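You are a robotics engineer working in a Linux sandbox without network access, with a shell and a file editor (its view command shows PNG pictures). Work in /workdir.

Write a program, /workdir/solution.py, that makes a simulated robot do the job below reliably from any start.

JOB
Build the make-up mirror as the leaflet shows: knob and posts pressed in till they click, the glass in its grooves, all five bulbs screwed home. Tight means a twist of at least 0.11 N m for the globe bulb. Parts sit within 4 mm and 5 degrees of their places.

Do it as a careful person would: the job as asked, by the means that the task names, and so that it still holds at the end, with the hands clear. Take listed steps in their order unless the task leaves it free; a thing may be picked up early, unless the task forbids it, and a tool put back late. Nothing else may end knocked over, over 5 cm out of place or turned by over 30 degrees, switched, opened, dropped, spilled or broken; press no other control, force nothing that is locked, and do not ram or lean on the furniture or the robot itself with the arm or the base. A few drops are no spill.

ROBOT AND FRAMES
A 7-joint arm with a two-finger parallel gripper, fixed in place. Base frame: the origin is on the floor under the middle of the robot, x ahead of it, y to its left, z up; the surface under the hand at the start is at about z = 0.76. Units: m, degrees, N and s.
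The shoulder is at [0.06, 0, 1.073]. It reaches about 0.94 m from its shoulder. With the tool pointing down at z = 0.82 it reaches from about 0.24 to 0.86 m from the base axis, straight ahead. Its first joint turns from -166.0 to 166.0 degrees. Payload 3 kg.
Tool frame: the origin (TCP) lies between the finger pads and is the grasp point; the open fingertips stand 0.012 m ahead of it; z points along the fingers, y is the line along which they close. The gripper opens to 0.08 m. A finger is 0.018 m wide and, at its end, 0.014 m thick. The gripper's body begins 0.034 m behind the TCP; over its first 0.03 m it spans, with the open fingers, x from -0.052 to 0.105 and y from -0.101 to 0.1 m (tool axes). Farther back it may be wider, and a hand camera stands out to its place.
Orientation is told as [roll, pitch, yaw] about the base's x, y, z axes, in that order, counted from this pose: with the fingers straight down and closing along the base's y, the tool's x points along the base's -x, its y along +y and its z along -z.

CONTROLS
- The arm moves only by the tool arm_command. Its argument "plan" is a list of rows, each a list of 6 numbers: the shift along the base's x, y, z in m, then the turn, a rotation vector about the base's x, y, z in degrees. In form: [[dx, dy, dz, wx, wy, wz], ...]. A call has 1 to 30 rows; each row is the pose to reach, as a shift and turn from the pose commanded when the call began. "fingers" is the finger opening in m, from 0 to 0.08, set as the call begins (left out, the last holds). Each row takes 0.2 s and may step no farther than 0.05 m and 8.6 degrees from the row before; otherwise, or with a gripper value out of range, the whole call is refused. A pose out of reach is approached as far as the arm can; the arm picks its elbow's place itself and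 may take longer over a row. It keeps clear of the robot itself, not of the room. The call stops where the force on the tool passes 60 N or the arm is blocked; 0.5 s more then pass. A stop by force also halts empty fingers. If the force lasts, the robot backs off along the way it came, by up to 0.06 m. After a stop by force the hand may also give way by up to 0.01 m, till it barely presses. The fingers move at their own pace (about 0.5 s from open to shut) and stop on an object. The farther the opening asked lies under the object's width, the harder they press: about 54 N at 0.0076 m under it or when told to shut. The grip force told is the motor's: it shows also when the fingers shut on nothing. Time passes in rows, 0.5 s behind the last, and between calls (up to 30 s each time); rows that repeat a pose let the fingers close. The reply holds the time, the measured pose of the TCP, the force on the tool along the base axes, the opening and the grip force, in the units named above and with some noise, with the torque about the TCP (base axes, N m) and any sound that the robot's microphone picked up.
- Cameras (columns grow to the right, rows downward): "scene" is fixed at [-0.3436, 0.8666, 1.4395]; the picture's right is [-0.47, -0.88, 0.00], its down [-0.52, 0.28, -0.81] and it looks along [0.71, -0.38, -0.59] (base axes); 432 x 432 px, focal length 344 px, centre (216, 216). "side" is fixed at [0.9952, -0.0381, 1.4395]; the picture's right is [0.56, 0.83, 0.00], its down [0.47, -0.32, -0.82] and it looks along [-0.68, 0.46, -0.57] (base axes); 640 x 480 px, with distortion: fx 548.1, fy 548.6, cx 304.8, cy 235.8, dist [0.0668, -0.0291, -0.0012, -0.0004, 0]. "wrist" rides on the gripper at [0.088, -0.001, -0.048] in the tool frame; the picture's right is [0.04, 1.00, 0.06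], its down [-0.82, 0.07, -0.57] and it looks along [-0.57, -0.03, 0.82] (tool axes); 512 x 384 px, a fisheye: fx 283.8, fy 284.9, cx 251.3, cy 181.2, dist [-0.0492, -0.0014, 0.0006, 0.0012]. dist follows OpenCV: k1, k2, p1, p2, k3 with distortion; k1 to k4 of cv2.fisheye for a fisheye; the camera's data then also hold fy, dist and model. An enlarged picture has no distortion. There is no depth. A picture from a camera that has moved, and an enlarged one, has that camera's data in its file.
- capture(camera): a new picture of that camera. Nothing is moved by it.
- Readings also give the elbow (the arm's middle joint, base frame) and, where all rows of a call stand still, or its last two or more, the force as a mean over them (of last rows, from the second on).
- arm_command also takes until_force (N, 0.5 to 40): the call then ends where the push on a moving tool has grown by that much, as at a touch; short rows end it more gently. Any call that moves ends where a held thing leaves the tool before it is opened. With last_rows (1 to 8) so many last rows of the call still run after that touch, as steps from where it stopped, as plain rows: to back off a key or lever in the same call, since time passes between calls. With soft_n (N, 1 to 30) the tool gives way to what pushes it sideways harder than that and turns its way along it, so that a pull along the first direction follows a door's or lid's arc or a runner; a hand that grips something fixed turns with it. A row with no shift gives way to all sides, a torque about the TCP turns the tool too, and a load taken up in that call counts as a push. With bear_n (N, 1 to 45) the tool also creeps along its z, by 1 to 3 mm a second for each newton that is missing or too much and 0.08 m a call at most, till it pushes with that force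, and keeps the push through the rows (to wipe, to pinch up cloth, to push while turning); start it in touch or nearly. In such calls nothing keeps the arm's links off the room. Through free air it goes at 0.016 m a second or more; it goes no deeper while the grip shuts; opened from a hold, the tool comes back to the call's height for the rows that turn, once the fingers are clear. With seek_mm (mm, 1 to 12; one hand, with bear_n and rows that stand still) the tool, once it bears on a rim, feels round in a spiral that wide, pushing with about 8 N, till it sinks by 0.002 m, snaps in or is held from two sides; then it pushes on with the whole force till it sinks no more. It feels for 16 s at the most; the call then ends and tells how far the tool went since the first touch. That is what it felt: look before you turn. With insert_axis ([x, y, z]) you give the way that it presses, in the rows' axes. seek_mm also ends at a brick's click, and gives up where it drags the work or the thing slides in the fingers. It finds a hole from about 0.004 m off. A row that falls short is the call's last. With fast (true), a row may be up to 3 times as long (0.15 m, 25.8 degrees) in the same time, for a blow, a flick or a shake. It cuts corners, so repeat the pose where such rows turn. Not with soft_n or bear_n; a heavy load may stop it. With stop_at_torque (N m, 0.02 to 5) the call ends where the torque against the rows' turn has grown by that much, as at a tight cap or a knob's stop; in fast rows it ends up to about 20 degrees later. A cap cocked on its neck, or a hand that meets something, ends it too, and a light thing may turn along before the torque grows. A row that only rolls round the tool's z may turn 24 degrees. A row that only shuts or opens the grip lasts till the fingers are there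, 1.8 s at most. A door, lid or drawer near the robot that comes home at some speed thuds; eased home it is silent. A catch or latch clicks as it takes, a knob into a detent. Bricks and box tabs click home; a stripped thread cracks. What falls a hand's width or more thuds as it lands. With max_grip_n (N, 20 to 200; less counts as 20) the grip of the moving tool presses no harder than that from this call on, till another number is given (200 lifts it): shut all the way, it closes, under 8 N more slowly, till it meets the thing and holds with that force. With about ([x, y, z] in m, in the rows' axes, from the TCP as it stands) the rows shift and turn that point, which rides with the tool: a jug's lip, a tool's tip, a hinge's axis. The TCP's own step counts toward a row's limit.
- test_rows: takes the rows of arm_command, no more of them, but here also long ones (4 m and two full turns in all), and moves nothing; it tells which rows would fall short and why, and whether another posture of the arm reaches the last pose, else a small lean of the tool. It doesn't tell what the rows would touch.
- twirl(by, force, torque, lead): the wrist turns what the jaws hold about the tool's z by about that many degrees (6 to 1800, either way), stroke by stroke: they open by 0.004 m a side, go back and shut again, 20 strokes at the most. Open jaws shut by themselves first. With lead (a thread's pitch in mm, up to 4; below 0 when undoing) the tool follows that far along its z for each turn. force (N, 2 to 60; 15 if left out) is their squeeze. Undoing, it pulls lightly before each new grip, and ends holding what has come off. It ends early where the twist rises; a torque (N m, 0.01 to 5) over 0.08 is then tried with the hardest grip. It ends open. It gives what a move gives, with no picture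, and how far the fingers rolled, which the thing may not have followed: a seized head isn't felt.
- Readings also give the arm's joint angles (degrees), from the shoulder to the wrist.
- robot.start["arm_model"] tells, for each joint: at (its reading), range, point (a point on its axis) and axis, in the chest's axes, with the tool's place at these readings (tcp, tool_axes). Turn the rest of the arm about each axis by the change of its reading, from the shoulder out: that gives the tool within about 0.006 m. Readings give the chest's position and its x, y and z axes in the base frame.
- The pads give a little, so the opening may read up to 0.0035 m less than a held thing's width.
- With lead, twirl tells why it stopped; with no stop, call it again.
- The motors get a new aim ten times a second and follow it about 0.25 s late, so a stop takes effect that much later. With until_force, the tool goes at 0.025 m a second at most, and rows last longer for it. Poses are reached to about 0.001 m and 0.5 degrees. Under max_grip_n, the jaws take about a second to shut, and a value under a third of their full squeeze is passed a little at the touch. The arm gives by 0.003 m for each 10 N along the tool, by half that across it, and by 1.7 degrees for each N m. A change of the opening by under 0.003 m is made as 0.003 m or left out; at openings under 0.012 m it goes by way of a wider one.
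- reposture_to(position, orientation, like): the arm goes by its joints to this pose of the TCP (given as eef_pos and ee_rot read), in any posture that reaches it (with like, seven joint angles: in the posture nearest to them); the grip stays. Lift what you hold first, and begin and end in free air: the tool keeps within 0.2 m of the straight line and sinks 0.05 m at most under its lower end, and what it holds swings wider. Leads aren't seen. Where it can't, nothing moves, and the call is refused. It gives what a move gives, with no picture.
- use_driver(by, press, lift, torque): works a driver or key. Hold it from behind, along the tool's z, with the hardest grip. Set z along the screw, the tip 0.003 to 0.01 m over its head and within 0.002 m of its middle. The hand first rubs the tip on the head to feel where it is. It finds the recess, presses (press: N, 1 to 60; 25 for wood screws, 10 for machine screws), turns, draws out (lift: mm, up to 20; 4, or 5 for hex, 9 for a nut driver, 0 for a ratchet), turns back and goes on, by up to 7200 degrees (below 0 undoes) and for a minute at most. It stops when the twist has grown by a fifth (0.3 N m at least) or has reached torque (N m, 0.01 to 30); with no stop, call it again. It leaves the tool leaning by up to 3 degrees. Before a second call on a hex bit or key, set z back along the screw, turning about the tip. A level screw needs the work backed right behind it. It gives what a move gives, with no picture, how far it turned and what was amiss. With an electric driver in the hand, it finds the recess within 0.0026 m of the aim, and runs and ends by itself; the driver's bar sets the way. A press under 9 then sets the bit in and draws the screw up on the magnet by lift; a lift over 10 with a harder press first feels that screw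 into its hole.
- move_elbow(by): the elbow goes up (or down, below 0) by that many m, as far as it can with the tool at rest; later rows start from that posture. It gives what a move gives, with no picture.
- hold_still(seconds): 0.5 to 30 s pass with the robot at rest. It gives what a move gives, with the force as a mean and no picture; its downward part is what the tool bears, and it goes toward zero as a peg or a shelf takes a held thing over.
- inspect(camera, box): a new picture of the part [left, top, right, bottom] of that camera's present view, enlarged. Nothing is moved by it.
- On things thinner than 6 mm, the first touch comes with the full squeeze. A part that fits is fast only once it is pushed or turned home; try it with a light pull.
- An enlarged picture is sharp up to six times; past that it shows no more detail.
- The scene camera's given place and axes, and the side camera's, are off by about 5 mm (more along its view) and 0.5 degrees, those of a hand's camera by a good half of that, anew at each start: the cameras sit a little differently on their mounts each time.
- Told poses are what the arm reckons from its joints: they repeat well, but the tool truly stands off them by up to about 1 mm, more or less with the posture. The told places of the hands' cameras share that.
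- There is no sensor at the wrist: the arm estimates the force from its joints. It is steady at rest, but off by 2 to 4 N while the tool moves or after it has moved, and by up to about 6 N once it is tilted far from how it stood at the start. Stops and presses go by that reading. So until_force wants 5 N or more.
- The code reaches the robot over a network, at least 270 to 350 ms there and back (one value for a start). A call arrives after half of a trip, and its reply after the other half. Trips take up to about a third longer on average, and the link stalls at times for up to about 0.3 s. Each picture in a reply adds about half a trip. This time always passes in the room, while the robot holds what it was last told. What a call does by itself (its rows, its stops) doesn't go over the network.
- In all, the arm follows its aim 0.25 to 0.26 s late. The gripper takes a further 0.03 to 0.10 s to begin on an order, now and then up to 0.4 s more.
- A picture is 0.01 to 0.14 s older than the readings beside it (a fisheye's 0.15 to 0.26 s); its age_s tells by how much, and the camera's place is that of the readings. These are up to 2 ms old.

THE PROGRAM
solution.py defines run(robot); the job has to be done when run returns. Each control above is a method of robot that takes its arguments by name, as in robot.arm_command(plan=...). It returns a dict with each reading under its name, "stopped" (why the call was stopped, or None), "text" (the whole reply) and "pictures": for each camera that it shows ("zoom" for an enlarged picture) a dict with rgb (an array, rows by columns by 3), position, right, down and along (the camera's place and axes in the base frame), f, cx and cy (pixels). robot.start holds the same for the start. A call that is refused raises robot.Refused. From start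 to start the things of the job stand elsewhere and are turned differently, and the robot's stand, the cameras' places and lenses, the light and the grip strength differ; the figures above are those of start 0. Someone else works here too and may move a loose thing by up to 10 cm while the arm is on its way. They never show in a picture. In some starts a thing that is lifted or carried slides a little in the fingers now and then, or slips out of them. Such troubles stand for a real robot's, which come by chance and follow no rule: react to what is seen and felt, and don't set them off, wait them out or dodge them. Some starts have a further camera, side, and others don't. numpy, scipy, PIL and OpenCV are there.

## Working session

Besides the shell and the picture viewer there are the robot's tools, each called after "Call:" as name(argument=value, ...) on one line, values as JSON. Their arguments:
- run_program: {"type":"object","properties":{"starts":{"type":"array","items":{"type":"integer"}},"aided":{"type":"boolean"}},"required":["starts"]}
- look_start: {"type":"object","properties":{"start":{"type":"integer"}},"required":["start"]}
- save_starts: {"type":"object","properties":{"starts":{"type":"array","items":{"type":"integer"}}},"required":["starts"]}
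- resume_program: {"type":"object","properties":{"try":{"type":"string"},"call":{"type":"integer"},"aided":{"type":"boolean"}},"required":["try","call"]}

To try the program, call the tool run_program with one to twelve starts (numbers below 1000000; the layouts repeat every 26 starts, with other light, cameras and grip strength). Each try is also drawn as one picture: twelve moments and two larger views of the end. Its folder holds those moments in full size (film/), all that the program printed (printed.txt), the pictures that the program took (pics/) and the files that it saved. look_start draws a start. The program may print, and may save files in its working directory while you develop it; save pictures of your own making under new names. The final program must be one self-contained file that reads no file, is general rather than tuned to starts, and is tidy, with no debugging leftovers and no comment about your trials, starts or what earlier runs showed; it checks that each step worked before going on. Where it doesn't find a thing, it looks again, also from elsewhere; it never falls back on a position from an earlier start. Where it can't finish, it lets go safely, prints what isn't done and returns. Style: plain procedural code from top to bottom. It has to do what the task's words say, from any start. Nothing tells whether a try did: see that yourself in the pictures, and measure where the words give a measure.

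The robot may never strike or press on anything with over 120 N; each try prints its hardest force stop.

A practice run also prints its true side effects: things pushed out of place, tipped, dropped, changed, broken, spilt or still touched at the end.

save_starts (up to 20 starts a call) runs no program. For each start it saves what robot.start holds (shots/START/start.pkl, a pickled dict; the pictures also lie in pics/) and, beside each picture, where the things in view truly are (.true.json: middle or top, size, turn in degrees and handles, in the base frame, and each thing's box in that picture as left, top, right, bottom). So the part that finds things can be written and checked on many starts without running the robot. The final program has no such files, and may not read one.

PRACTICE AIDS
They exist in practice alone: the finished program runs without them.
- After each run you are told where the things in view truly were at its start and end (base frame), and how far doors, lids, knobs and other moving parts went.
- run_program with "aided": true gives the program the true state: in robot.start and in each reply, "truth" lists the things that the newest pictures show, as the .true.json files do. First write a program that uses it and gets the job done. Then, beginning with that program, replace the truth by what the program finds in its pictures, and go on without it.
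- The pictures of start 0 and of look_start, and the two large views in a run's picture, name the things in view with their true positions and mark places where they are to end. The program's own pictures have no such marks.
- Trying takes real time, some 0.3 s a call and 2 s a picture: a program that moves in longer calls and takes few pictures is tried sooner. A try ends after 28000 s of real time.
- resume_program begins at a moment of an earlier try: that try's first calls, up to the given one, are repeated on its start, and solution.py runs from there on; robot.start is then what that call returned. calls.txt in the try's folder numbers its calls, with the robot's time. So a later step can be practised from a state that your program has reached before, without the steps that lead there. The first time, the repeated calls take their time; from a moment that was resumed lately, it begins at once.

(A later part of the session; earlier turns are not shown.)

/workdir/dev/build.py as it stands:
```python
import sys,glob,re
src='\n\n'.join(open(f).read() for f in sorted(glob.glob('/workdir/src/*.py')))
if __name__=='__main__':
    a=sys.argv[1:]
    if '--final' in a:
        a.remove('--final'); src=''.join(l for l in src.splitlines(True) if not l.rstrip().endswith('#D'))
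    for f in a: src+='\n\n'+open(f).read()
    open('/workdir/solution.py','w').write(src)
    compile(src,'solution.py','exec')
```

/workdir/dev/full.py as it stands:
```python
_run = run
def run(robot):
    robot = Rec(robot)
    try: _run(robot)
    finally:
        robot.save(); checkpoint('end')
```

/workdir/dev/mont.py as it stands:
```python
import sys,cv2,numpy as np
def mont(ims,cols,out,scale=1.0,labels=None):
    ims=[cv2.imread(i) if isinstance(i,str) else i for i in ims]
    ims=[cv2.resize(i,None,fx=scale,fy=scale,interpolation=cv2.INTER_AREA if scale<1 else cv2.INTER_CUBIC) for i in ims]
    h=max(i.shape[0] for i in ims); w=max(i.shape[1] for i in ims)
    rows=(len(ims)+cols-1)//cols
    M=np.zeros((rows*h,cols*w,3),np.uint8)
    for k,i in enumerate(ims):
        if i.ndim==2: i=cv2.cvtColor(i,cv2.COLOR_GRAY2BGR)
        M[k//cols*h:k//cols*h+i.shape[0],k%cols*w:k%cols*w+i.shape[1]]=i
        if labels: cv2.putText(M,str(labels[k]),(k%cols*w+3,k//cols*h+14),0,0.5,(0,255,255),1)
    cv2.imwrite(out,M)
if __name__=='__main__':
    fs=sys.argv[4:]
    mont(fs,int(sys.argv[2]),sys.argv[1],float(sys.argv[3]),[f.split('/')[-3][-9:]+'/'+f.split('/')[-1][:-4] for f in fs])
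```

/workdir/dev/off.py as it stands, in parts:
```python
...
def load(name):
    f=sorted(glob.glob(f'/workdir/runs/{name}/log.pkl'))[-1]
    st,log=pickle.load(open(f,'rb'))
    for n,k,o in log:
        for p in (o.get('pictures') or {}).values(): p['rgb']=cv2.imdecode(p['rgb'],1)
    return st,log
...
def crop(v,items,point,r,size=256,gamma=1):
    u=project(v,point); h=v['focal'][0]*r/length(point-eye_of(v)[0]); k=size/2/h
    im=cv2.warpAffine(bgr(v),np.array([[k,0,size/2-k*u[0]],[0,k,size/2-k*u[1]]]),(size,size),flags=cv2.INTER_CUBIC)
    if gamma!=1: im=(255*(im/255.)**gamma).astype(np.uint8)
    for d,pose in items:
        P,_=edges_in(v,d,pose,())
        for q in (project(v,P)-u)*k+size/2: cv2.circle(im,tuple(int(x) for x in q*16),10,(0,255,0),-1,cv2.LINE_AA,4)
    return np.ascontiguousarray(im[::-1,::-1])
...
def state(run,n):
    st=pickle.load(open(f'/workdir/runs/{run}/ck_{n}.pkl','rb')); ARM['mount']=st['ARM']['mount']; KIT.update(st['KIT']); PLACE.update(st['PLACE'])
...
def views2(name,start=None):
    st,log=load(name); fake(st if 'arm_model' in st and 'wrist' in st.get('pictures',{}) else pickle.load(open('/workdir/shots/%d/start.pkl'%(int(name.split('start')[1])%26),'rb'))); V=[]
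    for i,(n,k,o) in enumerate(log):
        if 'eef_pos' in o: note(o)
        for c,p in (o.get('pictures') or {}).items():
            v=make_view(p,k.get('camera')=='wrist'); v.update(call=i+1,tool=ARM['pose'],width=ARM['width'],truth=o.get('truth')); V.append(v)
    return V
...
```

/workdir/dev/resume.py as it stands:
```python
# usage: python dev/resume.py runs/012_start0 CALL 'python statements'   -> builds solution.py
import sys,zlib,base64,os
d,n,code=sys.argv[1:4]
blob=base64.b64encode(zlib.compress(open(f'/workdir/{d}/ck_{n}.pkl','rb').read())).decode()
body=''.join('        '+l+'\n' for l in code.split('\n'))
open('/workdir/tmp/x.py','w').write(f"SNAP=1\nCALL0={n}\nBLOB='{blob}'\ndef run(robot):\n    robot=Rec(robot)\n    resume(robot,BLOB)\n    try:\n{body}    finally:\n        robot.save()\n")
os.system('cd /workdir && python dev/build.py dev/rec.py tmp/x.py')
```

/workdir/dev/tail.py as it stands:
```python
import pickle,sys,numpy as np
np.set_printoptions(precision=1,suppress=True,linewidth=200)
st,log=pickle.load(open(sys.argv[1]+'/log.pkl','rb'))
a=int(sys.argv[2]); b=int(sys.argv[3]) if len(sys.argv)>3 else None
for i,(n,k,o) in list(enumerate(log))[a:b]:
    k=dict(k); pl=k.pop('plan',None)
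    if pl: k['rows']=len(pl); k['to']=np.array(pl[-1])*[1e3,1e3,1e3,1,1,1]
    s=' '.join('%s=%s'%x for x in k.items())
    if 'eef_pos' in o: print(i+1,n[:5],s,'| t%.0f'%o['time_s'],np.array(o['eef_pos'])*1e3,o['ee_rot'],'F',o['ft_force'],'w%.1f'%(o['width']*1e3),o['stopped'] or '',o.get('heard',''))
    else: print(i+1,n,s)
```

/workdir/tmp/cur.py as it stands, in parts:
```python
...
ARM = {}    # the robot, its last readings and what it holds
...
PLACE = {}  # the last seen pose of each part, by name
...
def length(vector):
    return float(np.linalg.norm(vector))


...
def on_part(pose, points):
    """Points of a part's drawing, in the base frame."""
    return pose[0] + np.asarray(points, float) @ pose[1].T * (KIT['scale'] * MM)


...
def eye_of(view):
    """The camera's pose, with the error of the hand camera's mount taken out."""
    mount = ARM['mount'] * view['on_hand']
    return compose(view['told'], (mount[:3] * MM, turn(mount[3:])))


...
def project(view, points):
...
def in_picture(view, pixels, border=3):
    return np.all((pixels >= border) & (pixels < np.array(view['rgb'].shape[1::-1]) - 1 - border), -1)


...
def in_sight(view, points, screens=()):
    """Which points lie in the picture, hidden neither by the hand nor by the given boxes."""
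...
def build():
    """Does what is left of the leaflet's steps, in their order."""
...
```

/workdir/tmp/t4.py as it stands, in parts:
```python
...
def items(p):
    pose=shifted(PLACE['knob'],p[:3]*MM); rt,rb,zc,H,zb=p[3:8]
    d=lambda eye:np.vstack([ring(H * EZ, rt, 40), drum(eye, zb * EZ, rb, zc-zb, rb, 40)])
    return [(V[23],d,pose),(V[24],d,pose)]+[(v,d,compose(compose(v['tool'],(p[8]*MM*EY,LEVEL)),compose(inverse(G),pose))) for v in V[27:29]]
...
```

```bash
cd /workdir; python dev/lst.py | grep -v "^    {" | awk '/^==/{printf "%s ",$2; next}{n=split($0,a,";"); for(i=1;i<=n;i++) if(a[i]~/^ p/) printf "%s",a[i]; print ""}'; ls runs/019_start5/f0*post* runs/019_start0/f0*post*; python dev/mont.py tmp/m.png 1 1 runs/019_start5/f010_post2_*.jpg runs/019_start0/f006_post*.jpg
```

```text
0  p(-175, 31) y6 p(174, 33) y-180
1  p(-176, 33) y-180 p(176, 31) y-180
2  p(-183, 35) y-180 p(183, 32) y-180
3  p(-174, 32) y-180 p(175, 32) y0
4  p(-178, 33) y-180 p(179, 31) y-180
5  p(-175, 33) y90 p(177, 32) y-180
6  p(-178, 32) y-180 p(178, 34) y-179
7  p(-182, 35) y-180 p(182, 32) y-180
8  p(-172, 30) y-177 p(172, 33) y0
9  p(-172, 31) y-180 p(172, 33) y-180
10  p(-171, 33) y-180 p(171, 31) y-180
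11  p(-179, 32) y-180 p(179, 33) y-180
12  p(-174, 32) y-180 p(175, 32) y-180
13  p(-173, 33) y-180 p(173, 31) y-90
14  p(-177, 33) y-4 p(176, 32) y178
15  p(-171, 31) y-180 p(171, 31) y-178
16  p(-180, 34) y-180 p(179, 32) y-180
17  p(-177, 33) y-178 p(177, 33) y-180
18  p(-183, 34) y-180 p(183, 32) y-180
runs/019_start0/f006_post2_76.jpg
runs/019_start0/f007_post2_38.jpg
runs/019_start0/f008_post2_71.jpg
runs/019_start0/f009_post2_29.jpg
runs/019_start0/f011_post2_92.jpg
runs/019_start0/f012_post2_78.jpg
runs/019_start0/f013_post1_76.jpg
runs/019_start0/f014_post1_41.jpg
runs/019_start0/f015_post1_73.jpg
runs/019_start0/f016_post1_30.jpg
runs/019_start0/f018_post1_89.jpg
runs/019_start0/f019_post1_74.jpg
runs/019_start0/f022_post1_86.jpg
runs/019_start0/f023_post2_77.jpg
runs/019_start0/f028_post1_84.jpg
runs/019_start0/f029_post2_70.jpg
runs/019_start5/f010_post2_73.jpg
runs/019_start5/f011_post2_45.jpg
runs/019_start5/f012_post2_72.jpg
runs/019_start5/f013_post2_32.jpg
```

View /workdir/tmp/m.png

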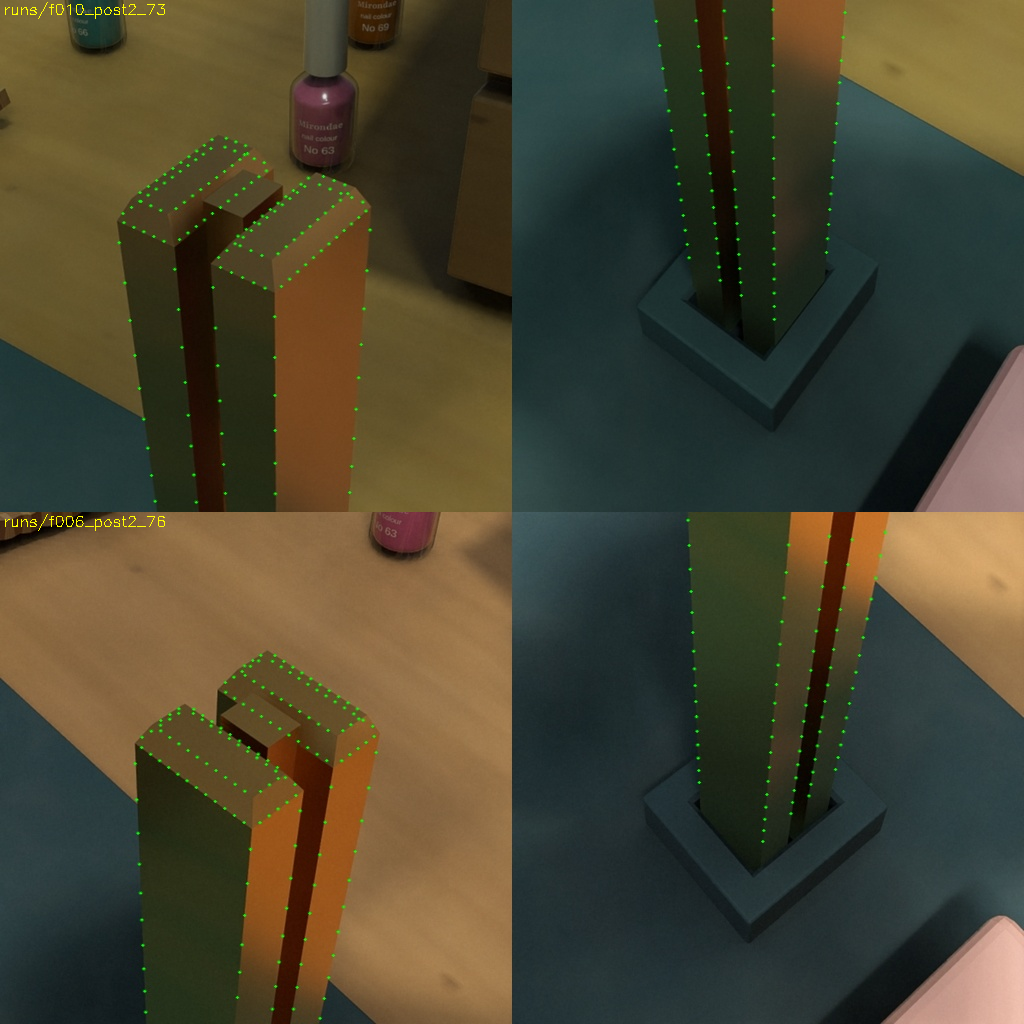

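```bash
cd /workdir
python dev/resume.py runs/019_start5 113 "note(robot.start)
z0=ARM['pose'][0][2]
print(creep(shifted(ARM['aim'],0.012*EZ),0.0015,8),ARM['force'],(ARM['pose'][0][2]-z0)*1e3)
for k in range(24):
    aim=shifted(ARM['aim'],np.clip((11+ARM['force'][2])/2,-3,4)*MM*EZ)
    foot=compose(aim,ARM['grip']); foot=shifted(foot,6*MM*EZ)
    rk=lambda a: compose(compose(foot,(0*EZ,turn(a*EY))),compose(inverse(foot),aim))
    if k<2:
        for a in (3,6,3,0,-3,-6,-3,0):
            follow([rk(a)]); print('   ',a,ARM['force'],ARM['torque'],'%.1f'%((ARM['pose'][0][2]-z0)*1e3))
    else: follow([rk(a) for a in (3,6,6,3,0,-3,-6,-6,-3,0,0)])
    print(k,ARM['force'],'%.1f'%((ARM['pose'][0][2]-z0)*1e3))
    if ARM['pose'][0][2]-z0>0.03: break
look_in_hand()
wide_view()"
```

```text
(no output)
```

Call:
resume_program(try="019_start5", call=112, aided=true)

```text
start 5: the program ran to its end; ended at 308 s after 42 calls; force stops 0; side effects: mir post0 is still touched; picture: runs/020_start5/film.png
truly, at the start (base frame, m): mirror base middle [0.297, 0.646, 0.787], turned -44.0 degrees; mirror glass middle [0.032, 0.754, 0.827], turned -92.0 degrees; bulb rail middle [0.382, 0.363, 0.785], turned -44.0 degrees; dimmer knob middle [-0.002, 0.706, 0.776], turned 67.0 degrees; grooved post middle [0.194, 0.791, 0.845], turned 46.0 degrees; grooved post middle [0.446, 0.546, 0.845], turned 136.0 degrees; globe bulb middle [0.599, 0.254, 0.775], turned -129.0 degrees; globe bulb middle [0.457, 0.369, 0.781], turned -139.0 degrees; globe bulb middle [0.212, 0.563, 0.781], turned -42.0 degrees; globe bulb middle [0.527, 0.582, 0.775], turned -162.0 degrees; globe bulb middle [0.468, 0.665, 0.775], turned 118.0 degrees; teal work board middle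 [0.264, 0.611, 0.775], turned -44.0 degrees
truly, at the end (base frame, m): mirror base middle [0.3, 0.649, 0.787], turned -45.0 degrees; mirror glass middle [0.158, 0.626, 0.789], turned -36.0 degrees; bulb rail middle [0.381, 0.366, 0.785], turned -45.0 degrees; dimmer knob middle [0.278, 0.627, 0.805], turned 74.0 degrees; grooved post middle [0.199, 0.797, 0.848], turned 45.0 degrees; grooved post middle [0.447, 0.548, 0.845], turned 135.0 degrees; globe bulb middle [0.599, 0.254, 0.775], turned -129.0 degrees; globe bulb middle [0.438, 0.36, 0.781], turned -148.0 degrees; globe bulb middle [0.223, 0.599, 0.79], turned 118.0 degrees; globe bulb middle [0.534, 0.587, 0.775], turned -158.0 degrees; globe bulb middle [0.468, 0.665, 0.775], turned 118.0 degrees; teal work board middle [0.265, 0.615, 0.775], turned -45.0 degrees; nail polish cap middle [0.251, 1.043, 0.807], turned -16.0 degrees; make-up mirror leaflet middle [0.452, 0.902, 1.054], turned -39.0 degrees; upper vanity chest drawer middle [0.454, 0.905, 0.866], slid to 0.0 (shut 0.0, open 0.15); nail polish bottle middle [0.251, 1.043, 0.785], turned -16.0 degrees
truly, parts that move: upper vanity chest drawer slides from 0 (shut) to 150 (open) mm: 0 at the start, 0 to 0 on the way, 0 at the end; lower vanity chest drawer slides from 0 (shut) to 150 (open) mm: 0 at the start, 0 to 0 on the way, 0 at the end
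resumed; pose off [ -0.7  -1.  -38.8]
False [-0.5  0.   0.5] 0.0
    3 [-3.   2.8 -8.8] [-0.06 -0.23 -0.23] 0.2
    6 [ -2.8   1.4 -14. ] [-0.34 -0.51 -0.1 ] 0.3
    3 [ -1.3   5.2 -16.3] [-0.4   0.02 -0.23] 0.6
    0 [ -1.3   4.3 -19.6] [-0.38  0.16  0.  ] 5.4
    -3 [ -1.7   5.2 -16.6] [-0.45  0.13 -0.01] 6.0
    -6 [ -1.4   4.9 -14.4] [-0.66  0.21  0.12] 4.9
    -3 [ -0.3  -1.3 -16.8] [ 0.08 -0.38 -0.15] 5.6
    0 [ -0.9   0.5 -16.2] [-0.1  -0.61 -0.11] 6.6
0 [ -0.9   0.5 -16.2] 6.6
    3 [ -2.6   2.4 -15.8] [ 0.   -0.46 -0.28] 4.7
    6 [ -2.6   3.7 -16.1] [-0.36 -0.39 -0.13] 3.7
    3 [ -1.7   4.  -14.5] [-0.44 -0.03 -0.07] 1.9
    0 [ -1.5   3.8 -14.8] [-0.73  0.2   0.  ] 2.3
    -3 [ -1.5   4.1 -13.5] [-0.69  0.25 -0.07] 2.3
    -6 [ -3.3   3.5 -13.4] [-0.73  0.09 -0.13] 2.4
    -3 [  0.3   1.1 -13.9] [ 0.09 -0.45 -0.3 ] 2.7
    0 [ -1.1  -0.3 -12. ] [-0.11 -0.62 -0.09] 3.0
1 [ -1.1  -0.3 -12. ] 3.0
2 [ -0.4   2.9 -10.5] 3.1
3 [  0.2   3.3 -10.7] 3.2
4 [  0.    3.1 -10.6] 3.3
5 [ -0.1   3.  -10.4] 3.3
6 [ -0.2   2.9 -10.4] 3.4
7 [-0.2  3.  -9.9] 3.5
8 [-0.1  3.  -9.4] 3.6
9 [-0.1  2.9 -8.9] 3.6
10 [-0.1  2.8 -8.5] 3.7
11 [-0.1  2.8 -8.1] 3.8
12 [-0.1  2.9 -7.7] 3.8
13 [-0.1  2.8 -7.3] 3.9
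14 [-0.2  2.9 -7. ] 3.9
15 [-0.3  2.8 -6.8] 4.0
16 [-0.4  2.8 -6.6] 4.0
17 [-0.3  2.8 -6.4] 4.1
18 [-0.4  2.8 -6.3] 4.1
19 [-0.4  2.8 -6.2] 4.2
20 [-0.5  2.7 -6.1] 4.2
21 [-0.6  2.7 -5.9] 4.3
22 [-0.6  2.7 -5.8] 4.3
23 [-0.7  2.7 -5.7] 4.3
   in hand post 2 (6.9 -0.2 -0.8 | -0.1 -2.6 -0.1) 0.77 truth-est [-1.2 -1.   0.1] tilt 1/1
```

```bash
cd /workdir; python dev/tail.py runs/020_start5 0 22 | cut -c1-260; python - <<'E'
import pickle
st,log=pickle.load(open('runs/020_start5/log.pkl','rb'))
print(log[0][2]['text']); print(log[20][2]['text'])
E
```

```text
1 arm_c until_force=8 rows=9 to=[ 0.  0. 12.  0.  0.  0.] | t264 [193.7 791.7 908.2] [0.3, -5.3, 45.6] F [-0.5, 0.0, 0.5] w22.4 stopped in row 5: the force on the tool changed by as much as was asked; the commanded pose now lies on the row's line, as far along
2 arm_c rows=1 to=[ 5.   5.1  3.9 -2.1  2.1  0. ] | t265 [198.9 797.1 908.4] [0.1, -2.7, 45.6] F [-3.0, 2.8, -8.8] w22.4  
3 arm_c rows=1 to=[ 4.9  5.1 -0.5 -2.1  2.1  0. ] | t266 [200.6 798.5 908.5] [0.0, -1.5, 45.6] F [-2.8, 1.4, -14.0] w22.3  
4 arm_c rows=1 to=[-1.9 -1.7  3.6  0.8 -0.3  0. ] | t267 [198.3 795.3 908.8] [0.3, -2.1, 45.9] F [-1.3, 5.2, -16.3] w22.3  
5 arm_c rows=1 to=[-5.  -5.1  0.1  2.1 -2.1 -0. ] | t269 [193.8 790.8 913.6] [0.7, -4.6, 45.9] F [-1.3, 4.3, -19.6] w22.4  
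6 arm_c rows=1 to=[-5.  -5.1 -0.2  2.1 -2.1 -0. ] | t270 [187.5 785.9 914.2] [0.6, -7.1, 46.1] F [-1.7, 5.2, -16.6] w22.4  
7 arm_c rows=1 to=[-4.9 -5.1 -0.6  2.1 -2.1 -0. ] | t271 [184.2 781.2 913.1] [0.5, -10.1, 46.0] F [-1.4, 4.9, -14.4] w22.4  
8 arm_c rows=1 to=[ 4.9  5.1  0.6 -2.1  2.1  0. ] | t272 [189.3 786.7 913.8] [0.5, -8.5, 45.8] F [-0.3, -1.3, -16.8] w22.4  
9 arm_c rows=1 to=[ 5.   5.1  0.2 -2.1  2.1  0. ] | t273 [194.1 792.  914.8] [0.4, -5.7, 45.7] F [-0.9, 0.5, -16.2] w22.4  
10 arm_c rows=1 to=[ 5.   5.1 -2.7 -2.1  2.1  0. ] | t274 [199.2 796.8 912.9] [0.3, -2.8, 45.5] F [-2.6, 2.4, -15.8] w22.4  
11 arm_c rows=1 to=[ 4.9  5.1 -0.5 -2.1  2.1  0. ] | t276 [200.1 798.1 911.9] [0.2, -1.3, 45.6] F [-2.6, 3.7, -16.1] w22.3  
12 arm_c rows=1 to=[-1.4 -1.3 -2.4  0.8 -0.6  0. ] | t277 [198.1 796.4 910.1] [0.3, -1.9, 45.7] F [-1.7, 4.0, -14.5] w22.3  
13 arm_c rows=1 to=[-5.  -5.1  0.1  2.1 -2.1 -0. ] | t278 [192.7 791.2 910.5] [0.6, -4.2, 45.9] F [-1.5, 3.8, -14.8] w22.4  
14 arm_c rows=1 to=[-5.  -5.1 -0.2  2.1 -2.1 -0. ] | t279 [188.4 785.9 910.5] [0.7, -7.1, 45.9] F [-1.5, 4.1, -13.5] w22.4  
15 arm_c rows=1 to=[-4.9 -5.1 -0.6  2.1 -2.1 -0. ] | t280 [184.1 781.1 910.6] [0.7, -10.0, 46.0] F [-3.3, 3.5, -13.4] w22.4  
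16 arm_c rows=1 to=[ 4.9  5.1  0.6 -2.1  2.1  0. ] | t281 [190.1 786.4 910.9] [0.4, -8.6, 45.7] F [0.3, 1.1, -13.9] w22.4  
17 arm_c rows=1 to=[ 5.   5.1  0.2 -2.1  2.1  0. ] | t282 [194.1 791.6 911.2] [0.4, -6.0, 45.6] F [-1.1, -0.3, -12.0] w22.4  
18 arm_c rows=11 to=[ 0.  -0.  -0.5 -0.   0.  -0. ] | t283 [201.3 799.  911.3] [0.2, -1.6, 45.4] F [-0.4, 2.9, -10.5] w22.4  
19 arm_c rows=11 to=[-0.   0.   0.2  0.  -0.  -0. ] | t284 [201.2 799.  911.4] [0.2, -1.5, 45.4] F [0.2, 3.3, -10.7] w22.4  
20 arm_c rows=11 to=[-0.   0.   0.1 -0.   0.  -0. ] | t286 [201.2 798.9 911.5] [0.3, -1.5, 45.4] F [0.0, 3.1, -10.6] w22.4  
21 arm_c rows=11 to=[ 0.   0.   0.2 -0.  -0.   0. ] | t287 [201.1 798.9 911.5] [0.3, -1.5, 45.4] F [-0.1, 3.0, -10.4] w22.4  
22 arm_c rows=11 to=[-0.   0.   0.3 -0.  -0.   0. ] | t288 [201.1 798.9 911.6] [0.3, -1.5, 45.4] F [-0.2, 2.9, -10.4] w22.4  
time_s: 263.9
eef_pos: [0.1937, 0.7917, 0.9082]
ee_rot: [0.3, -5.3, 45.6]
ft_force: [-0.5, 0.0, 0.5]
ft_torque: [-0.34, -0.01, -0.09]
width: 0.0224
finger_force: 45.0
joint angles: [76.2, 58.1, 9.0, 53.6, -11.6, 64.5, 39.7]
elbow: [0.1222, 0.3048, 1.1707]
joints allow a turn about the tool's z of: [90.0, -260.0]
chest position: [-0.0, -0.0, 1.0728]
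chest axes: [[1.0, 0.0, 0.0], [0.0, 1.0, 0.0], [0.0, 0.0, 1.0]]
stopped in row 5: the force on the tool changed by as much as was asked; the commanded pose now lies on the row's line, as far along as the tool got
time_s: 286.6
eef_pos: [0.2011, 0.7989, 0.9115]
ee_rot: [0.3, -1.5, 45.4]
ft_force: [-0.1, 3.0, -10.4]
ft_torque: [-0.09, -0.54, -0.31]
width: 0.0224
finger_force: 44.8
joint angles: [77.5, 72.2, 9.6, 26.6, -9.9, 80.2, 36.5]
elbow: [0.117, 0.3211, 1.092]
out of reach, approached as far as the arm can: row 1 (row 1: the arm is stretched; short by 0.007 m and 3.0 degrees)
joints allow a turn about the tool's z of: [80.0, -250.0]
chest position: [0.0001, 0.0002, 1.073]
chest axes: [[1.0, 0.0, -0.0001], [0.0, 1.0, -0.0003], [0.0001, 0.0003, 1.0]]
```

```bash
cd /workdir; cat >> dev/rec.py <<'E'
def truth_now(*names, cam='scene'):
    T = ARM['robot'].capture(camera=cam).get('truth') or []
    return ' '.join('%s%s y%d t%d' % (t['name'].split()[-1], (np.array(t['centre']) * 1000).astype(int), t['yaw'], t['tilt']) for t in T if t['name'].split()[-1] in names)
E
python dev/resume.py runs/019_start5 113 "note(robot.start)
z0=ARM['pose'][0][2]
print(creep(shifted(ARM['aim'],0.012*EZ),0.0015,8),ARM['force'],(ARM['pose'][0][2]-z0)*1e3)
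aim=ARM['aim']
for k in range(14):
    aim=shifted(aim,np.clip((7+ARM['force'][2])/3,-2,2)*MM*EZ)
    foot=compose(aim,ARM['grip']); foot=shifted(foot,6*MM*EZ)
    rk=lambda a: compose(compose(foot,(0*EZ,turn(a*EY))),compose(inverse(foot),aim))
    follow([rk(a) for a in range(0,-11,-1)]); print(k,'out ',ARM['force'],truth_now('post','board','glass','base') if k<4 else '')
    follow([rk(a) for a in range(-10,1)]); print(k,'back',ARM['force'],'%.1f'%((ARM['pose'][0][2]-z0)*1e3),truth_now('post','board','glass','base'))
    if ARM['pose'][0][2]-z0>0.03: break
look_in_hand()
wide_view()"
```

```text
(no output)
```

Call:
resume_program(try="019_start5", call=112, aided=true)

```text
start 5: the program ran to its end; ended at 363 s after 50 calls; force stops 0; side effects: mir post0 is still touched; picture: runs/021_start5/film.png
truly, at the start (base frame, m): mirror base middle [0.297, 0.646, 0.787], turned -44.0 degrees; mirror glass middle [0.032, 0.754, 0.827], turned -92.0 degrees; bulb rail middle [0.382, 0.363, 0.785], turned -44.0 degrees; dimmer knob middle [-0.002, 0.706, 0.776], turned 67.0 degrees; grooved post middle [0.194, 0.791, 0.845], turned 46.0 degrees; grooved post middle [0.446, 0.546, 0.845], turned 136.0 degrees; globe bulb middle [0.599, 0.254, 0.775], turned -129.0 degrees; globe bulb middle [0.457, 0.369, 0.781], turned -139.0 degrees; globe bulb middle [0.212, 0.563, 0.781], turned -42.0 degrees; globe bulb middle [0.527, 0.582, 0.775], turned -162.0 degrees; globe bulb middle [0.468, 0.665, 0.775], turned 118.0 degrees; teal work board middle [0.264, 0.611, 0.775], turned -44.0 degrees
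truly, at the end (base frame, m): mirror base middle [0.295, 0.644, 0.787], turned -44.0 degrees; mirror glass middle [0.142, 0.551, 0.827], turned -44.0 degrees; bulb rail middle [0.38, 0.362, 0.785], turned -44.0 degrees; dimmer knob middle [0.274, 0.622, 0.805], turned 75.0 degrees; grooved post middle [0.192, 0.791, 0.849], turned 46.0 degrees; grooved post middle [0.444, 0.545, 0.845], turned 136.0 degrees; globe bulb middle [0.599, 0.254, 0.775], turned -129.0 degrees; globe bulb middle [0.455, 0.368, 0.781], turned -139.0 degrees; globe bulb middle [0.209, 0.563, 0.781], turned -35.0 degrees; globe bulb middle [0.527, 0.582, 0.775], turned -162.0 degrees; globe bulb middle [0.468, 0.665, 0.775], turned 118.0 degrees; teal work board middle [0.261, 0.61, 0.775], turned -44.0 degrees; nail polish cap middle [0.251, 1.043, 0.807], turned -16.0 degrees; make-up mirror leaflet middle [0.452, 0.902, 1.054], turned -39.0 degrees; upper vanity chest drawer middle [0.454, 0.905, 0.866], slid to 0.0 (shut 0.0, open 0.15); nail polish bottle middle [0.251, 1.043, 0.785], turned -16.0 degrees
truly, parts that move: upper vanity chest drawer slides from 0 (shut) to 150 (open) mm: 0 at the start, 0 to 0 on the way, 0 at the end
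y-44 t0 post[185 783 846] y46 t8 post[444 546 845] y136 t0 board[262 610 775] y-44 t0
2 back [-3.3 -0.4 -5.7] 2.1 base[296 645 787] y-44 t0 glass[143 551 827] y-44 t0 post[193 792 847] y46 t1 post[445 546 845] y136 t0 board[262 610 775] y-44 t0
3 out  [ 0.   5.6 -5.6] base[295 644 787] y-44 t0 glass[143 550 827] y-44 t0 post[185 783 846] y46 t8 post[444 546 845] y136 t0 board[262 610 775] y-44 t0
3 back [-4.4  1.7 -3.5] 2.3 base[296 644 787] y-44 t0 glass[143 551 827] y-44 t0 post[192 790 847] y46 t0 post[445 546 845] y136 t0 board[262 610 775] y-44 t0
4 out  [-0.6  3.7 -5.9] 
4 back [-1.7  0.4 -8.5] 2.7 base[296 645 787] y-44 t0 glass[143 552 827] y-44 t0 post[193 791 847] y46 t0 post[445 546 845] y136 t0 board[262 611 775] y-44 t0
5 out  [ 1.2  2.5 -7.6] 
5 back [-2.1  0.8 -6.3] 3.2 base[295 645 787] y-44 t0 glass[142 551 827] y-44 t0 post[192 791 848] y46 t1 post[444 546 845] y136 t0 board[261 610 775] y-44 t0
6 out  [-0.9  5.6 -8.5] 
6 back [-5.   1.3 -9.2] 3.5 base[296 645 787] y-44 t0 glass[143 552 827] y-44 t0 post[193 791 848] y46 t1 post[445 546 845] y136 t0 board[262 610 775] y-44 t0
7 out  [-1.   4.3 -7.1] 
7 back [-2.8  0.4 -8.1] 4.0 base[296 644 787] y-44 t0 glass[143 551 827] y-44 t0 post[193 791 848] y46 t1 post[445 545 845] y136 t0 board[262 610 775] y-44 t0
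8 out  [-1.5  5.7 -2.8] 
8 back [-3.9 -1.   0.8] 4.0 base[296 644 787] y-44 t0 glass[143 551 827] y-44 t0 post[192 790 848] y46 t1 post[444 545 845] y136 t0 board[262 609 775] y-44 t0
9 out  [-0.6  3.4  0.9] 
9 back [-3.  -3.   1.7] 3.8 base[296 644 787] y-44 t0 glass[143 550 827] y-44 t0 post[192 790 848] y46 t1 post[444 545 845] y136 t0 board[262 609 775] y-44 t0
10 out  [-0.8  3.6 -6. ] 
10 back [ -1.8   0.2 -10.5] 4.1 base[296 645 787] y-44 t0 glass[143 552 827] y-44 t0 post[193 791 848] y46 t0 post[445 546 845] y136 t0 board[262 611 775] y-44 t0
11 out  [ 0.7  3.  -8.2] 
11 back [-3.6  0.5 -9.5] 4.7 base[295 645 787] y-44 t0 glass[142 552 827] y-44 t0 post[192 791 849] y46 t0 post[444 546 845] y136 t0 board[261 610 775] y-44 t0
12 out  [ 0.8  3.8 -6.1] 
12 back [-3.8 -1.9 -4.3] 5.2 base[295 644 787] y-44 t0 glass[142 551 827] y-44 t0 post[192 791 849] y46 t1 post[443 546 845] y136 t0 board[261 610 775] y-44 t0
13 out  [-1.7  5.3 -2.1] 
13 back [-4.2 -0.5 -4.2] 5.4 base[295 644 787] y-44 t0 glass[142 551 827] y-44 t0 post[192 791 849] y46 t1 post[443 546 845] y136 t0 board[261 610 775] y-44 t0
   in hand post 2 (-1.0 0.2 -1.1 | 0.0 0.6 -0.0) 0.80 truth-est [-1.  -0.8  0.1] tilt 1/1
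```

```bash
cd /workdir; python dev/resume.py runs/019_start5 113 "note(robot.start)
z0=ARM['pose'][0][2]; post=PLACE['post 2']
for k in range(16):
    ax,ang=(post[1][:,1],5*(np.cos(np.arange(1,31)*np.pi/5)-1)) if k%4<2 else (post[1][:,0],2.5*(np.sin(np.arange(1,31)*np.pi/5)))
    r=robot.arm_command(plan=[[0,0,0,*(a*ax)] for a in ang],about=(on_part(post,10*EZ)-ARM['pose'][0]).tolist(),bear_n=8,insert_axis=[0,0,1]); note(r)
    print(k,r['time_s'],r['stopped'],ARM['force'],'%.1f'%((ARM['pose'][0][2]-z0)*1e3),truth_now('post','board','glass'))
    if ARM['pose'][0][2]-z0>0.03: break
print(r['text'])
look_in_hand()"
```

```text
(no output)
```

Call:
resume_program(try="019_start5", call=112, aided=true)

```text
start 5: the program ran to its end; ended at 382 s after 34 calls; force stops 0; side effects: mir post0 is still touched; picture: runs/022_start5/film.png
truly, at the start (base frame, m): mirror base middle [0.297, 0.646, 0.787], turned -44.0 degrees; mirror glass middle [0.032, 0.754, 0.827], turned -92.0 degrees; bulb rail middle [0.382, 0.363, 0.785], turned -44.0 degrees; dimmer knob middle [-0.002, 0.706, 0.776], turned 67.0 degrees; grooved post middle [0.194, 0.791, 0.845], turned 46.0 degrees; grooved post middle [0.446, 0.546, 0.845], turned 136.0 degrees; globe bulb middle [0.599, 0.254, 0.775], turned -129.0 degrees; globe bulb middle [0.457, 0.369, 0.781], turned -139.0 degrees; globe bulb middle [0.212, 0.563, 0.781], turned -42.0 degrees; globe bulb middle [0.527, 0.582, 0.775], turned -162.0 degrees; globe bulb middle [0.468, 0.665, 0.775], turned 118.0 degrees; teal work board middle [0.264, 0.611, 0.775], turned -44.0 degrees
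truly, at the end (base frame, m): mirror base middle [0.301, 0.65, 0.787], turned -44.0 degrees; mirror glass middle [0.081, 0.481, 0.763], turned -44.0 degrees; bulb rail middle [0.385, 0.366, 0.785], turned -44.0 degrees; dimmer knob middle [0.279, 0.628, 0.805], turned 74.0 degrees; grooved post middle [0.196, 0.794, 0.852], turned 45.0 degrees; grooved post middle [0.449, 0.55, 0.845], turned 136.0 degrees; globe bulb middle [0.599, 0.254, 0.775], turned -129.0 degrees; globe bulb middle [0.458, 0.371, 0.781], turned -142.0 degrees; globe bulb middle [0.217, 0.571, 0.781], turned -7.0 degrees; globe bulb middle [0.534, 0.587, 0.775], turned -158.0 degrees; globe bulb middle [0.468, 0.665, 0.775], turned 118.0 degrees; teal work board middle [0.266, 0.616, 0.775], turned -45.0 degrees; nail polish cap middle [0.251, 1.043, 0.807], turned -16.0 degrees; make-up mirror leaflet middle [0.452, 0.902, 1.054], turned -39.0 degrees; upper vanity chest drawer middle [0.454, 0.905, 0.866], slid to 0.0 (shut 0.0, open 0.15); nail polish bottle middle [0.251, 1.043, 0.785], turned -16.0 degrees
truly, parts that move: upper vanity chest drawer slides from 0 (shut) to 150 (open) mm: 0 at the start, 0 to 0 on the way, 0 at the end
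] y-45 t0
2 283.7 None [-2.7  1.9 -9. ] 3.6 glass[ 95 498 765] y-44 t94 post[193 792 846] y46 t1 post[445 547 845] y136 t0 board[263 613 775] y-44 t0
3 291.3 None [-3.   1.3 -9.3] 4.4 glass[ 92 496 765] y-44 t94 post[194 792 847] y46 t1 post[446 548 845] y136 t0 board[264 613 775] y-44 t0
4 298.7 None [-2.1  0.2 -8. ] 5.5 glass[ 87 488 763] y-44 t90 post[196 794 847] y45 t2 post[447 547 845] y135 t0 board[265 614 775] y-45 t0
5 306.2 None [-1.6  3.6 -7.4] 6.7 glass[ 81 481 763] y-44 t90 post[197 794 847] y45 t3 post[446 546 845] y135 t0 board[265 615 775] y-45 t0
6 313.7 None [-1.8  2.6 -7.8] 7.6 glass[ 81 481 763] y-44 t90 post[195 793 848] y45 t2 post[446 548 845] y135 t0 board[264 614 775] y-45 t0
7 321.1 None [-3.4  7.2 -9.9] 8.3 glass[ 81 481 763] y-44 t90 post[193 794 848] y46 t1 post[446 550 845] y136 t0 board[263 616 775] y-44 t0
8 328.6 None [-1.   3.4 -8.1] 9.4 glass[ 81 481 763] y-44 t90 post[197 793 849] y45 t2 post[448 547 845] y135 t0 board[266 615 775] y-45 t0
9 336.1 None [-2.   2.1 -9.1] 10.3 glass[ 81 481 763] y-44 t90 post[196 794 849] y45 t2 post[446 547 845] y135 t0 board[265 615 775] y-45 t0
10 343.4 None [-2.6  1.4 -6.6] 11.0 glass[ 81 481 763] y-44 t90 post[195 793 850] y45 t2 post[447 548 845] y135 t0 board[265 614 775] y-45 t0
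11 350.8 None [ -4.4   2.8 -10.4] 11.6 glass[ 81 481 763] y-44 t90 post[194 795 850] y46 t2 post[447 551 845] y136 t0 board[265 617 775] y-44 t0
12 358.2 None [-1.3  2.4 -6.3] 11.8 glass[ 81 481 763] y-44 t90 post[197 795 850] y45 t3 post[449 548 845] y135 t0 board[267 616 775] y-45 t0
13 365.7 None [-2.3  2.6 -7.9] 12.2 glass[ 81 481 763] y-44 t90 post[197 794 851] y45 t3 post[447 547 845] y135 t0 board[266 616 775] y-45 t0
14 373.2 None [-3.5  3.7 -7.4] 12.8 glass[ 81 481 763] y-44 t90 post[195 794 851] y45 t3 post[448 549 845] y136 t0 board[265 616 775] y-45 t0
15 380.6 None [-1.8  2.9 -9.4] 13.3 glass[ 81 481 763] y-44 t90 post[195 794 852] y45 t3 post[449 550 845] y136 t0 board[266 616 775] y-45 t0
time_s: 380.6
eef_pos: [0.193, 0.792, 0.9215]
ee_rot: [0.4, -5.4, 45.6]
ft_force: [-1.8, 2.9, -9.4]
ft_torque: [-0.06, -0.04, -0.36]
width: 0.0224
finger_force: 44.7
joint angles: [76.1, 57.2, 9.4, 53.4, -11.7, 65.5, 39.7]
elbow: [0.121, 0.3039, 1.1761]
joints allow a turn about the tool's z of: [90.0, -260.0]
chest position: [-0.0, 0.0003, 1.0728]
chest axes: [[1.0, 0.0, 0.0], [0.0, 1.0, -0.0003], [0.0, 0.0003, 1.0]]
   in hand post 2 (6.9 -0.5 -4.3 | -0.0 -2.7 -0.0) 0.59 truth-est [ 0.1 -0.5 -1.6] tilt 3/3
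```

```bash
cd /workdir; cat > tmp/t1.py <<'E'
exec(open('/workdir/dev/off.py').read())
V=views2('019_start5'); state('019_start5',113); post=PLACE['post 2']
vs=[v for v in V if 103<v['call']<110]; print([v['call'] for v in vs])
v=vs[1]
def hit(v,px,z):
    from scipy.optimize import least_squares
    f=lambda q: project(v,on_part(post,[q[0],q[1],z]))-(511-np.array(px))
    return least_squares(f,[0,0]).x
# pixels in the upright picture (right half of montage)
pts={'top front':(773-512,400),'top left':(640-512,306),'top right':(878-512,265),'pocket front':(766-512,362),'pocket left':(681-512,300),'pocket right':(833-512,272)}
for z in (12,14,16,18,22): print(z,{k:hit(v,p,z).round(1).tolist() for k,p in pts.items()})
print('bottom front',hit(v,(772-512,430),0),'left',hit(v,(643-512,334),0),'right',hit(v,(877-512,292),0))
E
python tmp/t1.py
```

```text
[105, 106, 109]
12 {'top front': [-18.6, -17.8], 'top left': [-20.0, 18.3], 'top right': [20.7, -18.8], 'pocket front': [-13.0, -11.9], 'pocket left': [-13.3, 11.8], 'pocket right': [13.1, -11.6]}
14 {'top front': [-19.2, -18.3], 'top left': [-20.5, 17.5], 'top right': [19.8, -19.2], 'pocket front': [-13.6, -12.3], 'pocket left': [-13.9, 11.1], 'pocket right': [12.2, -12.1]}
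16 {'top front': [-19.7, -18.7], 'top left': [-21.1, 16.7], 'top right': [18.8, -19.6], 'pocket front': [-14.2, -12.8], 'pocket left': [-14.5, 10.4], 'pocket right': [11.3, -12.6]}
18 {'top front': [-20.3, -19.1], 'top left': [-21.7, 16.0], 'top right': [17.9, -20.1], 'pocket front': [-14.9, -13.3], 'pocket left': [-15.1, 9.7], 'pocket right': [10.5, -13.0]}
22 {'top front': [-21.5, -20.0], 'top left': [-22.8, 14.4], 'top right': [16.0, -20.9], 'pocket front': [-16.1, -14.3], 'pocket left': [-16.4, 8.3], 'pocket right': [8.7, -14.0]}
bottom front [-20.49 -18.92] left [-21.38  17.75] right [ 20.34 -19.83]
```

```bash
cd /workdir; head -3 runs/022_start5/printed.txt | cut -c1-200; python dev/resume.py runs/019_start5 113 "note(robot.start)
z0=ARM['pose'][0][2]; post=PLACE['post 2']
for k in range(30):
    ang=(-1)**(k+1)*11*(1-np.cos(np.arange(1,31)*np.pi/30))
    r=robot.arm_command(plan=[[0,0,0,*(a*post[1][:,1])] for a in ang],about=(on_part(post,7*EZ)-ARM['pose'][0]).tolist(),bear_n=min(4+2*k,8),insert_axis=[0,0,1]); note(r)
    print(k,r['stopped'] or '',ARM['force'],'%.1f'%((ARM['pose'][0][2]-z0)*1e3),truth_now('post','board','glass').replace(' y136 t0','')[5:])
    if ARM['pose'][0][2]-z0>0.03: break
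look_in_hand()"
```

```text
resumed; pose off [ -0.7  -1.  -38.8]
0 268.8 None [ -1.4   2.6 -10.1] 1.3 glass[101 508 766] y-44 t94 post[195 792 846] y45 t1 post[446 545 845] y135 t0 board[264 612 775] y-45 t0
1 276.3 None [-1.6  1.2 -7.4] 2.4 glass[ 97 500 766] y-43 t94 post[196 793 846] y45 t2 post[445 545 845] y135 t0 board[264 613 775] y-45 t0
```

Call:
resume_program(try="019_start5", call=112, aided=true)

```text
start 5: the program ran to its end; ended at 479 s after 60 calls; force stops 0; side effects: mir post0 is still touched; picture: runs/023_start5/film.png
truly, at the start (base frame, m): mirror base middle [0.297, 0.646, 0.787], turned -44.0 degrees; mirror glass middle [0.032, 0.754, 0.827], turned -92.0 degrees; bulb rail middle [0.382, 0.363, 0.785], turned -44.0 degrees; dimmer knob middle [-0.002, 0.706, 0.776], turned 67.0 degrees; grooved post middle [0.194, 0.791, 0.845], turned 46.0 degrees; grooved post middle [0.446, 0.546, 0.845], turned 136.0 degrees; globe bulb middle [0.599, 0.254, 0.775], turned -129.0 degrees; globe bulb middle [0.457, 0.369, 0.781], turned -139.0 degrees; globe bulb middle [0.212, 0.563, 0.781], turned -42.0 degrees; globe bulb middle [0.527, 0.582, 0.775], turned -162.0 degrees; globe bulb middle [0.468, 0.665, 0.775], turned 118.0 degrees; teal work board middle [0.264, 0.611, 0.775], turned -44.0 degrees
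truly, at the end (base frame, m): mirror base middle [0.294, 0.646, 0.787], turned -45.0 degrees; mirror glass middle [0.09, 0.482, 0.764], turned -47.0 degrees; bulb rail middle [0.376, 0.363, 0.785], turned -45.0 degrees; dimmer knob middle [0.272, 0.624, 0.805], turned 74.0 degrees; grooved post middle [0.178, 0.776, 0.884], turned 46.0 degrees; grooved post middle [0.441, 0.546, 0.845], turned 135.0 degrees; globe bulb middle [0.599, 0.254, 0.775], turned -129.0 degrees; globe bulb middle [0.45, 0.368, 0.781], turned -140.0 degrees; globe bulb middle [0.21, 0.567, 0.781], turned -7.0 degrees; globe bulb middle [0.527, 0.582, 0.775], turned -162.0 degrees; globe bulb middle [0.468, 0.665, 0.775], turned 118.0 degrees; teal work board middle [0.26, 0.612, 0.775], turned -45.0 degrees; make-up mirror leaflet middle [0.452, 0.902, 1.054], turned -39.0 degrees; nail polish cap middle [0.251, 1.043, 0.807], turned -16.0 degrees; upper vanity chest drawer middle [0.454, 0.905, 0.866], slid to 0.0 (shut 0.0, open 0.15); nail polish bottle middle [0.251, 1.043, 0.785], turned -16.0 degrees
truly, parts that move: upper vanity chest drawer slides from 0 (shut) to 150 (open) mm: 0 at the start, 0 to 0 on the way, 0 at the end
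50] y46 t5 post[443 544 845] y135 t0 board[261 610 775] y-45 t0
10  [-0.7  0.2 -8.3] 2.9 [ 98 493 766] y-44 t95 post[175 772 848] y46 t14 post[441 542 845] board[258 605 775] y-44 t0
11  [-1.2  0.5 -8.5] 7.3 [ 99 495 766] y-44 t94 post[198 795 851] y45 t5 post[443 544 845] y135 t0 board[262 610 775] y-45 t0
12  [-1.1  2.4 -8. ] 3.8 [ 97 492 766] y-44 t94 post[175 773 849] y46 t14 post[441 542 845] board[258 606 775] y-44 t0
13  [-2.1 -1.6 -9.8] 8.0 [ 98 494 765] y-43 t94 post[199 796 852] y45 t5 post[444 544 845] y135 t0 board[262 610 775] y-45 t0
14  [-1.3  2.5 -7.9] 5.3 [ 96 490 765] y-44 t95 post[175 772 850] y46 t14 post[440 541 845] board[257 605 775] y-44 t0
15  [ 0.6  0.9 -9.3] 9.1 [ 96 491 765] y-43 t94 post[199 797 852] y45 t5 post[443 544 845] y135 t0 board[262 611 775] y-45 t0
16  [-0.1  4.1 -9.3] 6.1 [ 95 488 765] y-45 t94 post[176 774 851] y46 t14 post[440 542 845] board[258 606 775] y-44 t0
17  [-1.7  1.1 -8.4] 9.8 [ 95 490 765] y-44 t94 post[199 796 853] y45 t6 post[443 544 845] y135 t0 board[261 610 775] y-45 t0
18  [-1.2  4.  -7.9] 7.3 [ 94 487 765] y-45 t95 post[175 773 852] y46 t13 post[440 542 845] board[257 606 775] y-44 t0
19  [-2.9  0.2 -9.4] 10.5 [ 94 488 765] y-44 t94 post[199 797 854] y45 t7 post[442 544 845] y135 t0 board[261 610 775] y-45 t0
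20  [ -0.6   1.9 -10.2] 8.1 [ 93 486 765] y-45 t94 post[176 774 853] y46 t13 post[440 542 845] board[258 607 775] y-44 t0
21  [-1.6 -2.1 -9.1] 11.5 [ 93 487 765] y-45 t94 post[200 798 855] y45 t7 post[443 544 845] y135 t0 board[261 611 775] y-45 t0
22  [-0.8  2.9 -9.7] 9.5 [ 92 484 765] y-46 t95 post[176 774 854] y46 t12 post[440 542 845] board[257 606 775] y-44 t0
23  [-2.2  0.3 -8.6] 12.6 [ 92 484 765] y-46 t94 post[200 798 855] y45 t7 post[442 544 845] y135 t0 board[261 610 775] y-45 t0
24  [-0.9  2.7 -8.7] 10.6 [ 91 483 765] y-47 t94 post[177 775 855] y46 t12 post[440 542 845] board[257 607 775] y-44 t0
25  [-2.8 -1.2 -9.3] 13.2 [ 91 483 765] y-47 t94 post[200 798 856] y45 t8 post[442 544 845] y135 t0 board[260 610 775] y-45 t0
26  [ 0.9  3.5 -8.3] 12.1 [ 90 482 765] y-47 t94 post[177 776 856] y46 t13 post[440 543 845] board[258 608 775] y-44 t0
27  [-3.   0.1 -8.4] 14.3 [ 90 482 764] y-47 t94 post[201 798 857] y45 t8 post[442 544 845] y135 t0 board[260 610 775] y-45 t0
28  [-0.9  2.6 -3.1] 40.8 [ 90 482 764] y-47 t94 post[178 776 884] y46 t14 post[441 546 845] y135 t0 board[260 612 775] y-45 t0
   in hand post 2 (-17.2 1.0 -1.7 | 0.3 6.9 -0.1) 0.64 truth-est [-1.8 -1.6 -1. ] tilt 14/16
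```

```bash
cd /workdir; head -8 runs/023_start5/printed.txt | cut -c1-200; cat > tmp/t1.py <<'E'
exec(open('/workdir/dev/off.py').read())
V=views2('019_start5'); state('019_start5',50); B=PLACE['board']
ims=[]
for x in (-331,-218):
    p=on_part(B,[x,-40,10])
    c=[(length(eye_of(v)[0]-p)/v['focal'][0],i) for i,v in enumerate(V) if v['call']<113 and in_sight(v,p) and in_picture(v,project(v,p),25)]
    for d,i in sorted(c)[:3]: ims.append(crop(V[i],[],p,0.03,400,0.6)); print(V[i]['call'],d*1e3)
cv2.imwrite('tmp/m.png',np.vstack([np.hstack(ims[:3]),np.hstack(ims[3:])]))
E
python tmp/t1.py
```

```text
resumed; pose off [ -0.7  -1.  -38.8]
0  [ 2.6 -0.6 -4.8] -2.5 [102 500 767] y-43 t95 post[170 767 844] y47 t15 post[440 541 845] y137 t0 board[257 601 775] y-43 t0
1  [-4.   2.9 -6.2] 2.2 [103 508 767] y-45 t94 post[193 791 847] y46 t3 post[444 545 845] board[261 609 775] y-44 t0
2  [ 1.9  0.2 -8.3] -1.1 [101 501 766] y-44 t95 post[172 768 845] y47 t14 post[441 541 845] y137 t0 board[257 602 775] y-43 t0
3  [-1.3  0.4 -7. ] 3.5 [102 507 766] y-45 t94 post[195 793 848] y46 t3 post[444 545 845] board[262 610 775] y-44 t0
4  [ 0.5  1.6 -9.7] -0.3 [100 500 766] y-44 t95 post[173 770 846] y47 t15 post[441 541 845] y137 t0 board[258 604 775] y-43 t0
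5  [-1.2  2.9 -7.2] 4.5 [101 504 766] y-44 t94 post[195 793 849] y46 t3 post[443 544 845] board[261 609 775] y-44 t0
6  [-0.7  2.1 -9. ] 0.6 [ 99 499 766] y-44 t95 post[174 771 847] y46 t15 post[441 542 845] board[258 605 775] y-44 t0
59 0.5681734896440258
54 0.7290317549314395
27 1.3785707359136805
59 0.48322645783198537
54 0.6172150501561712
66 1.1584450145956695
```

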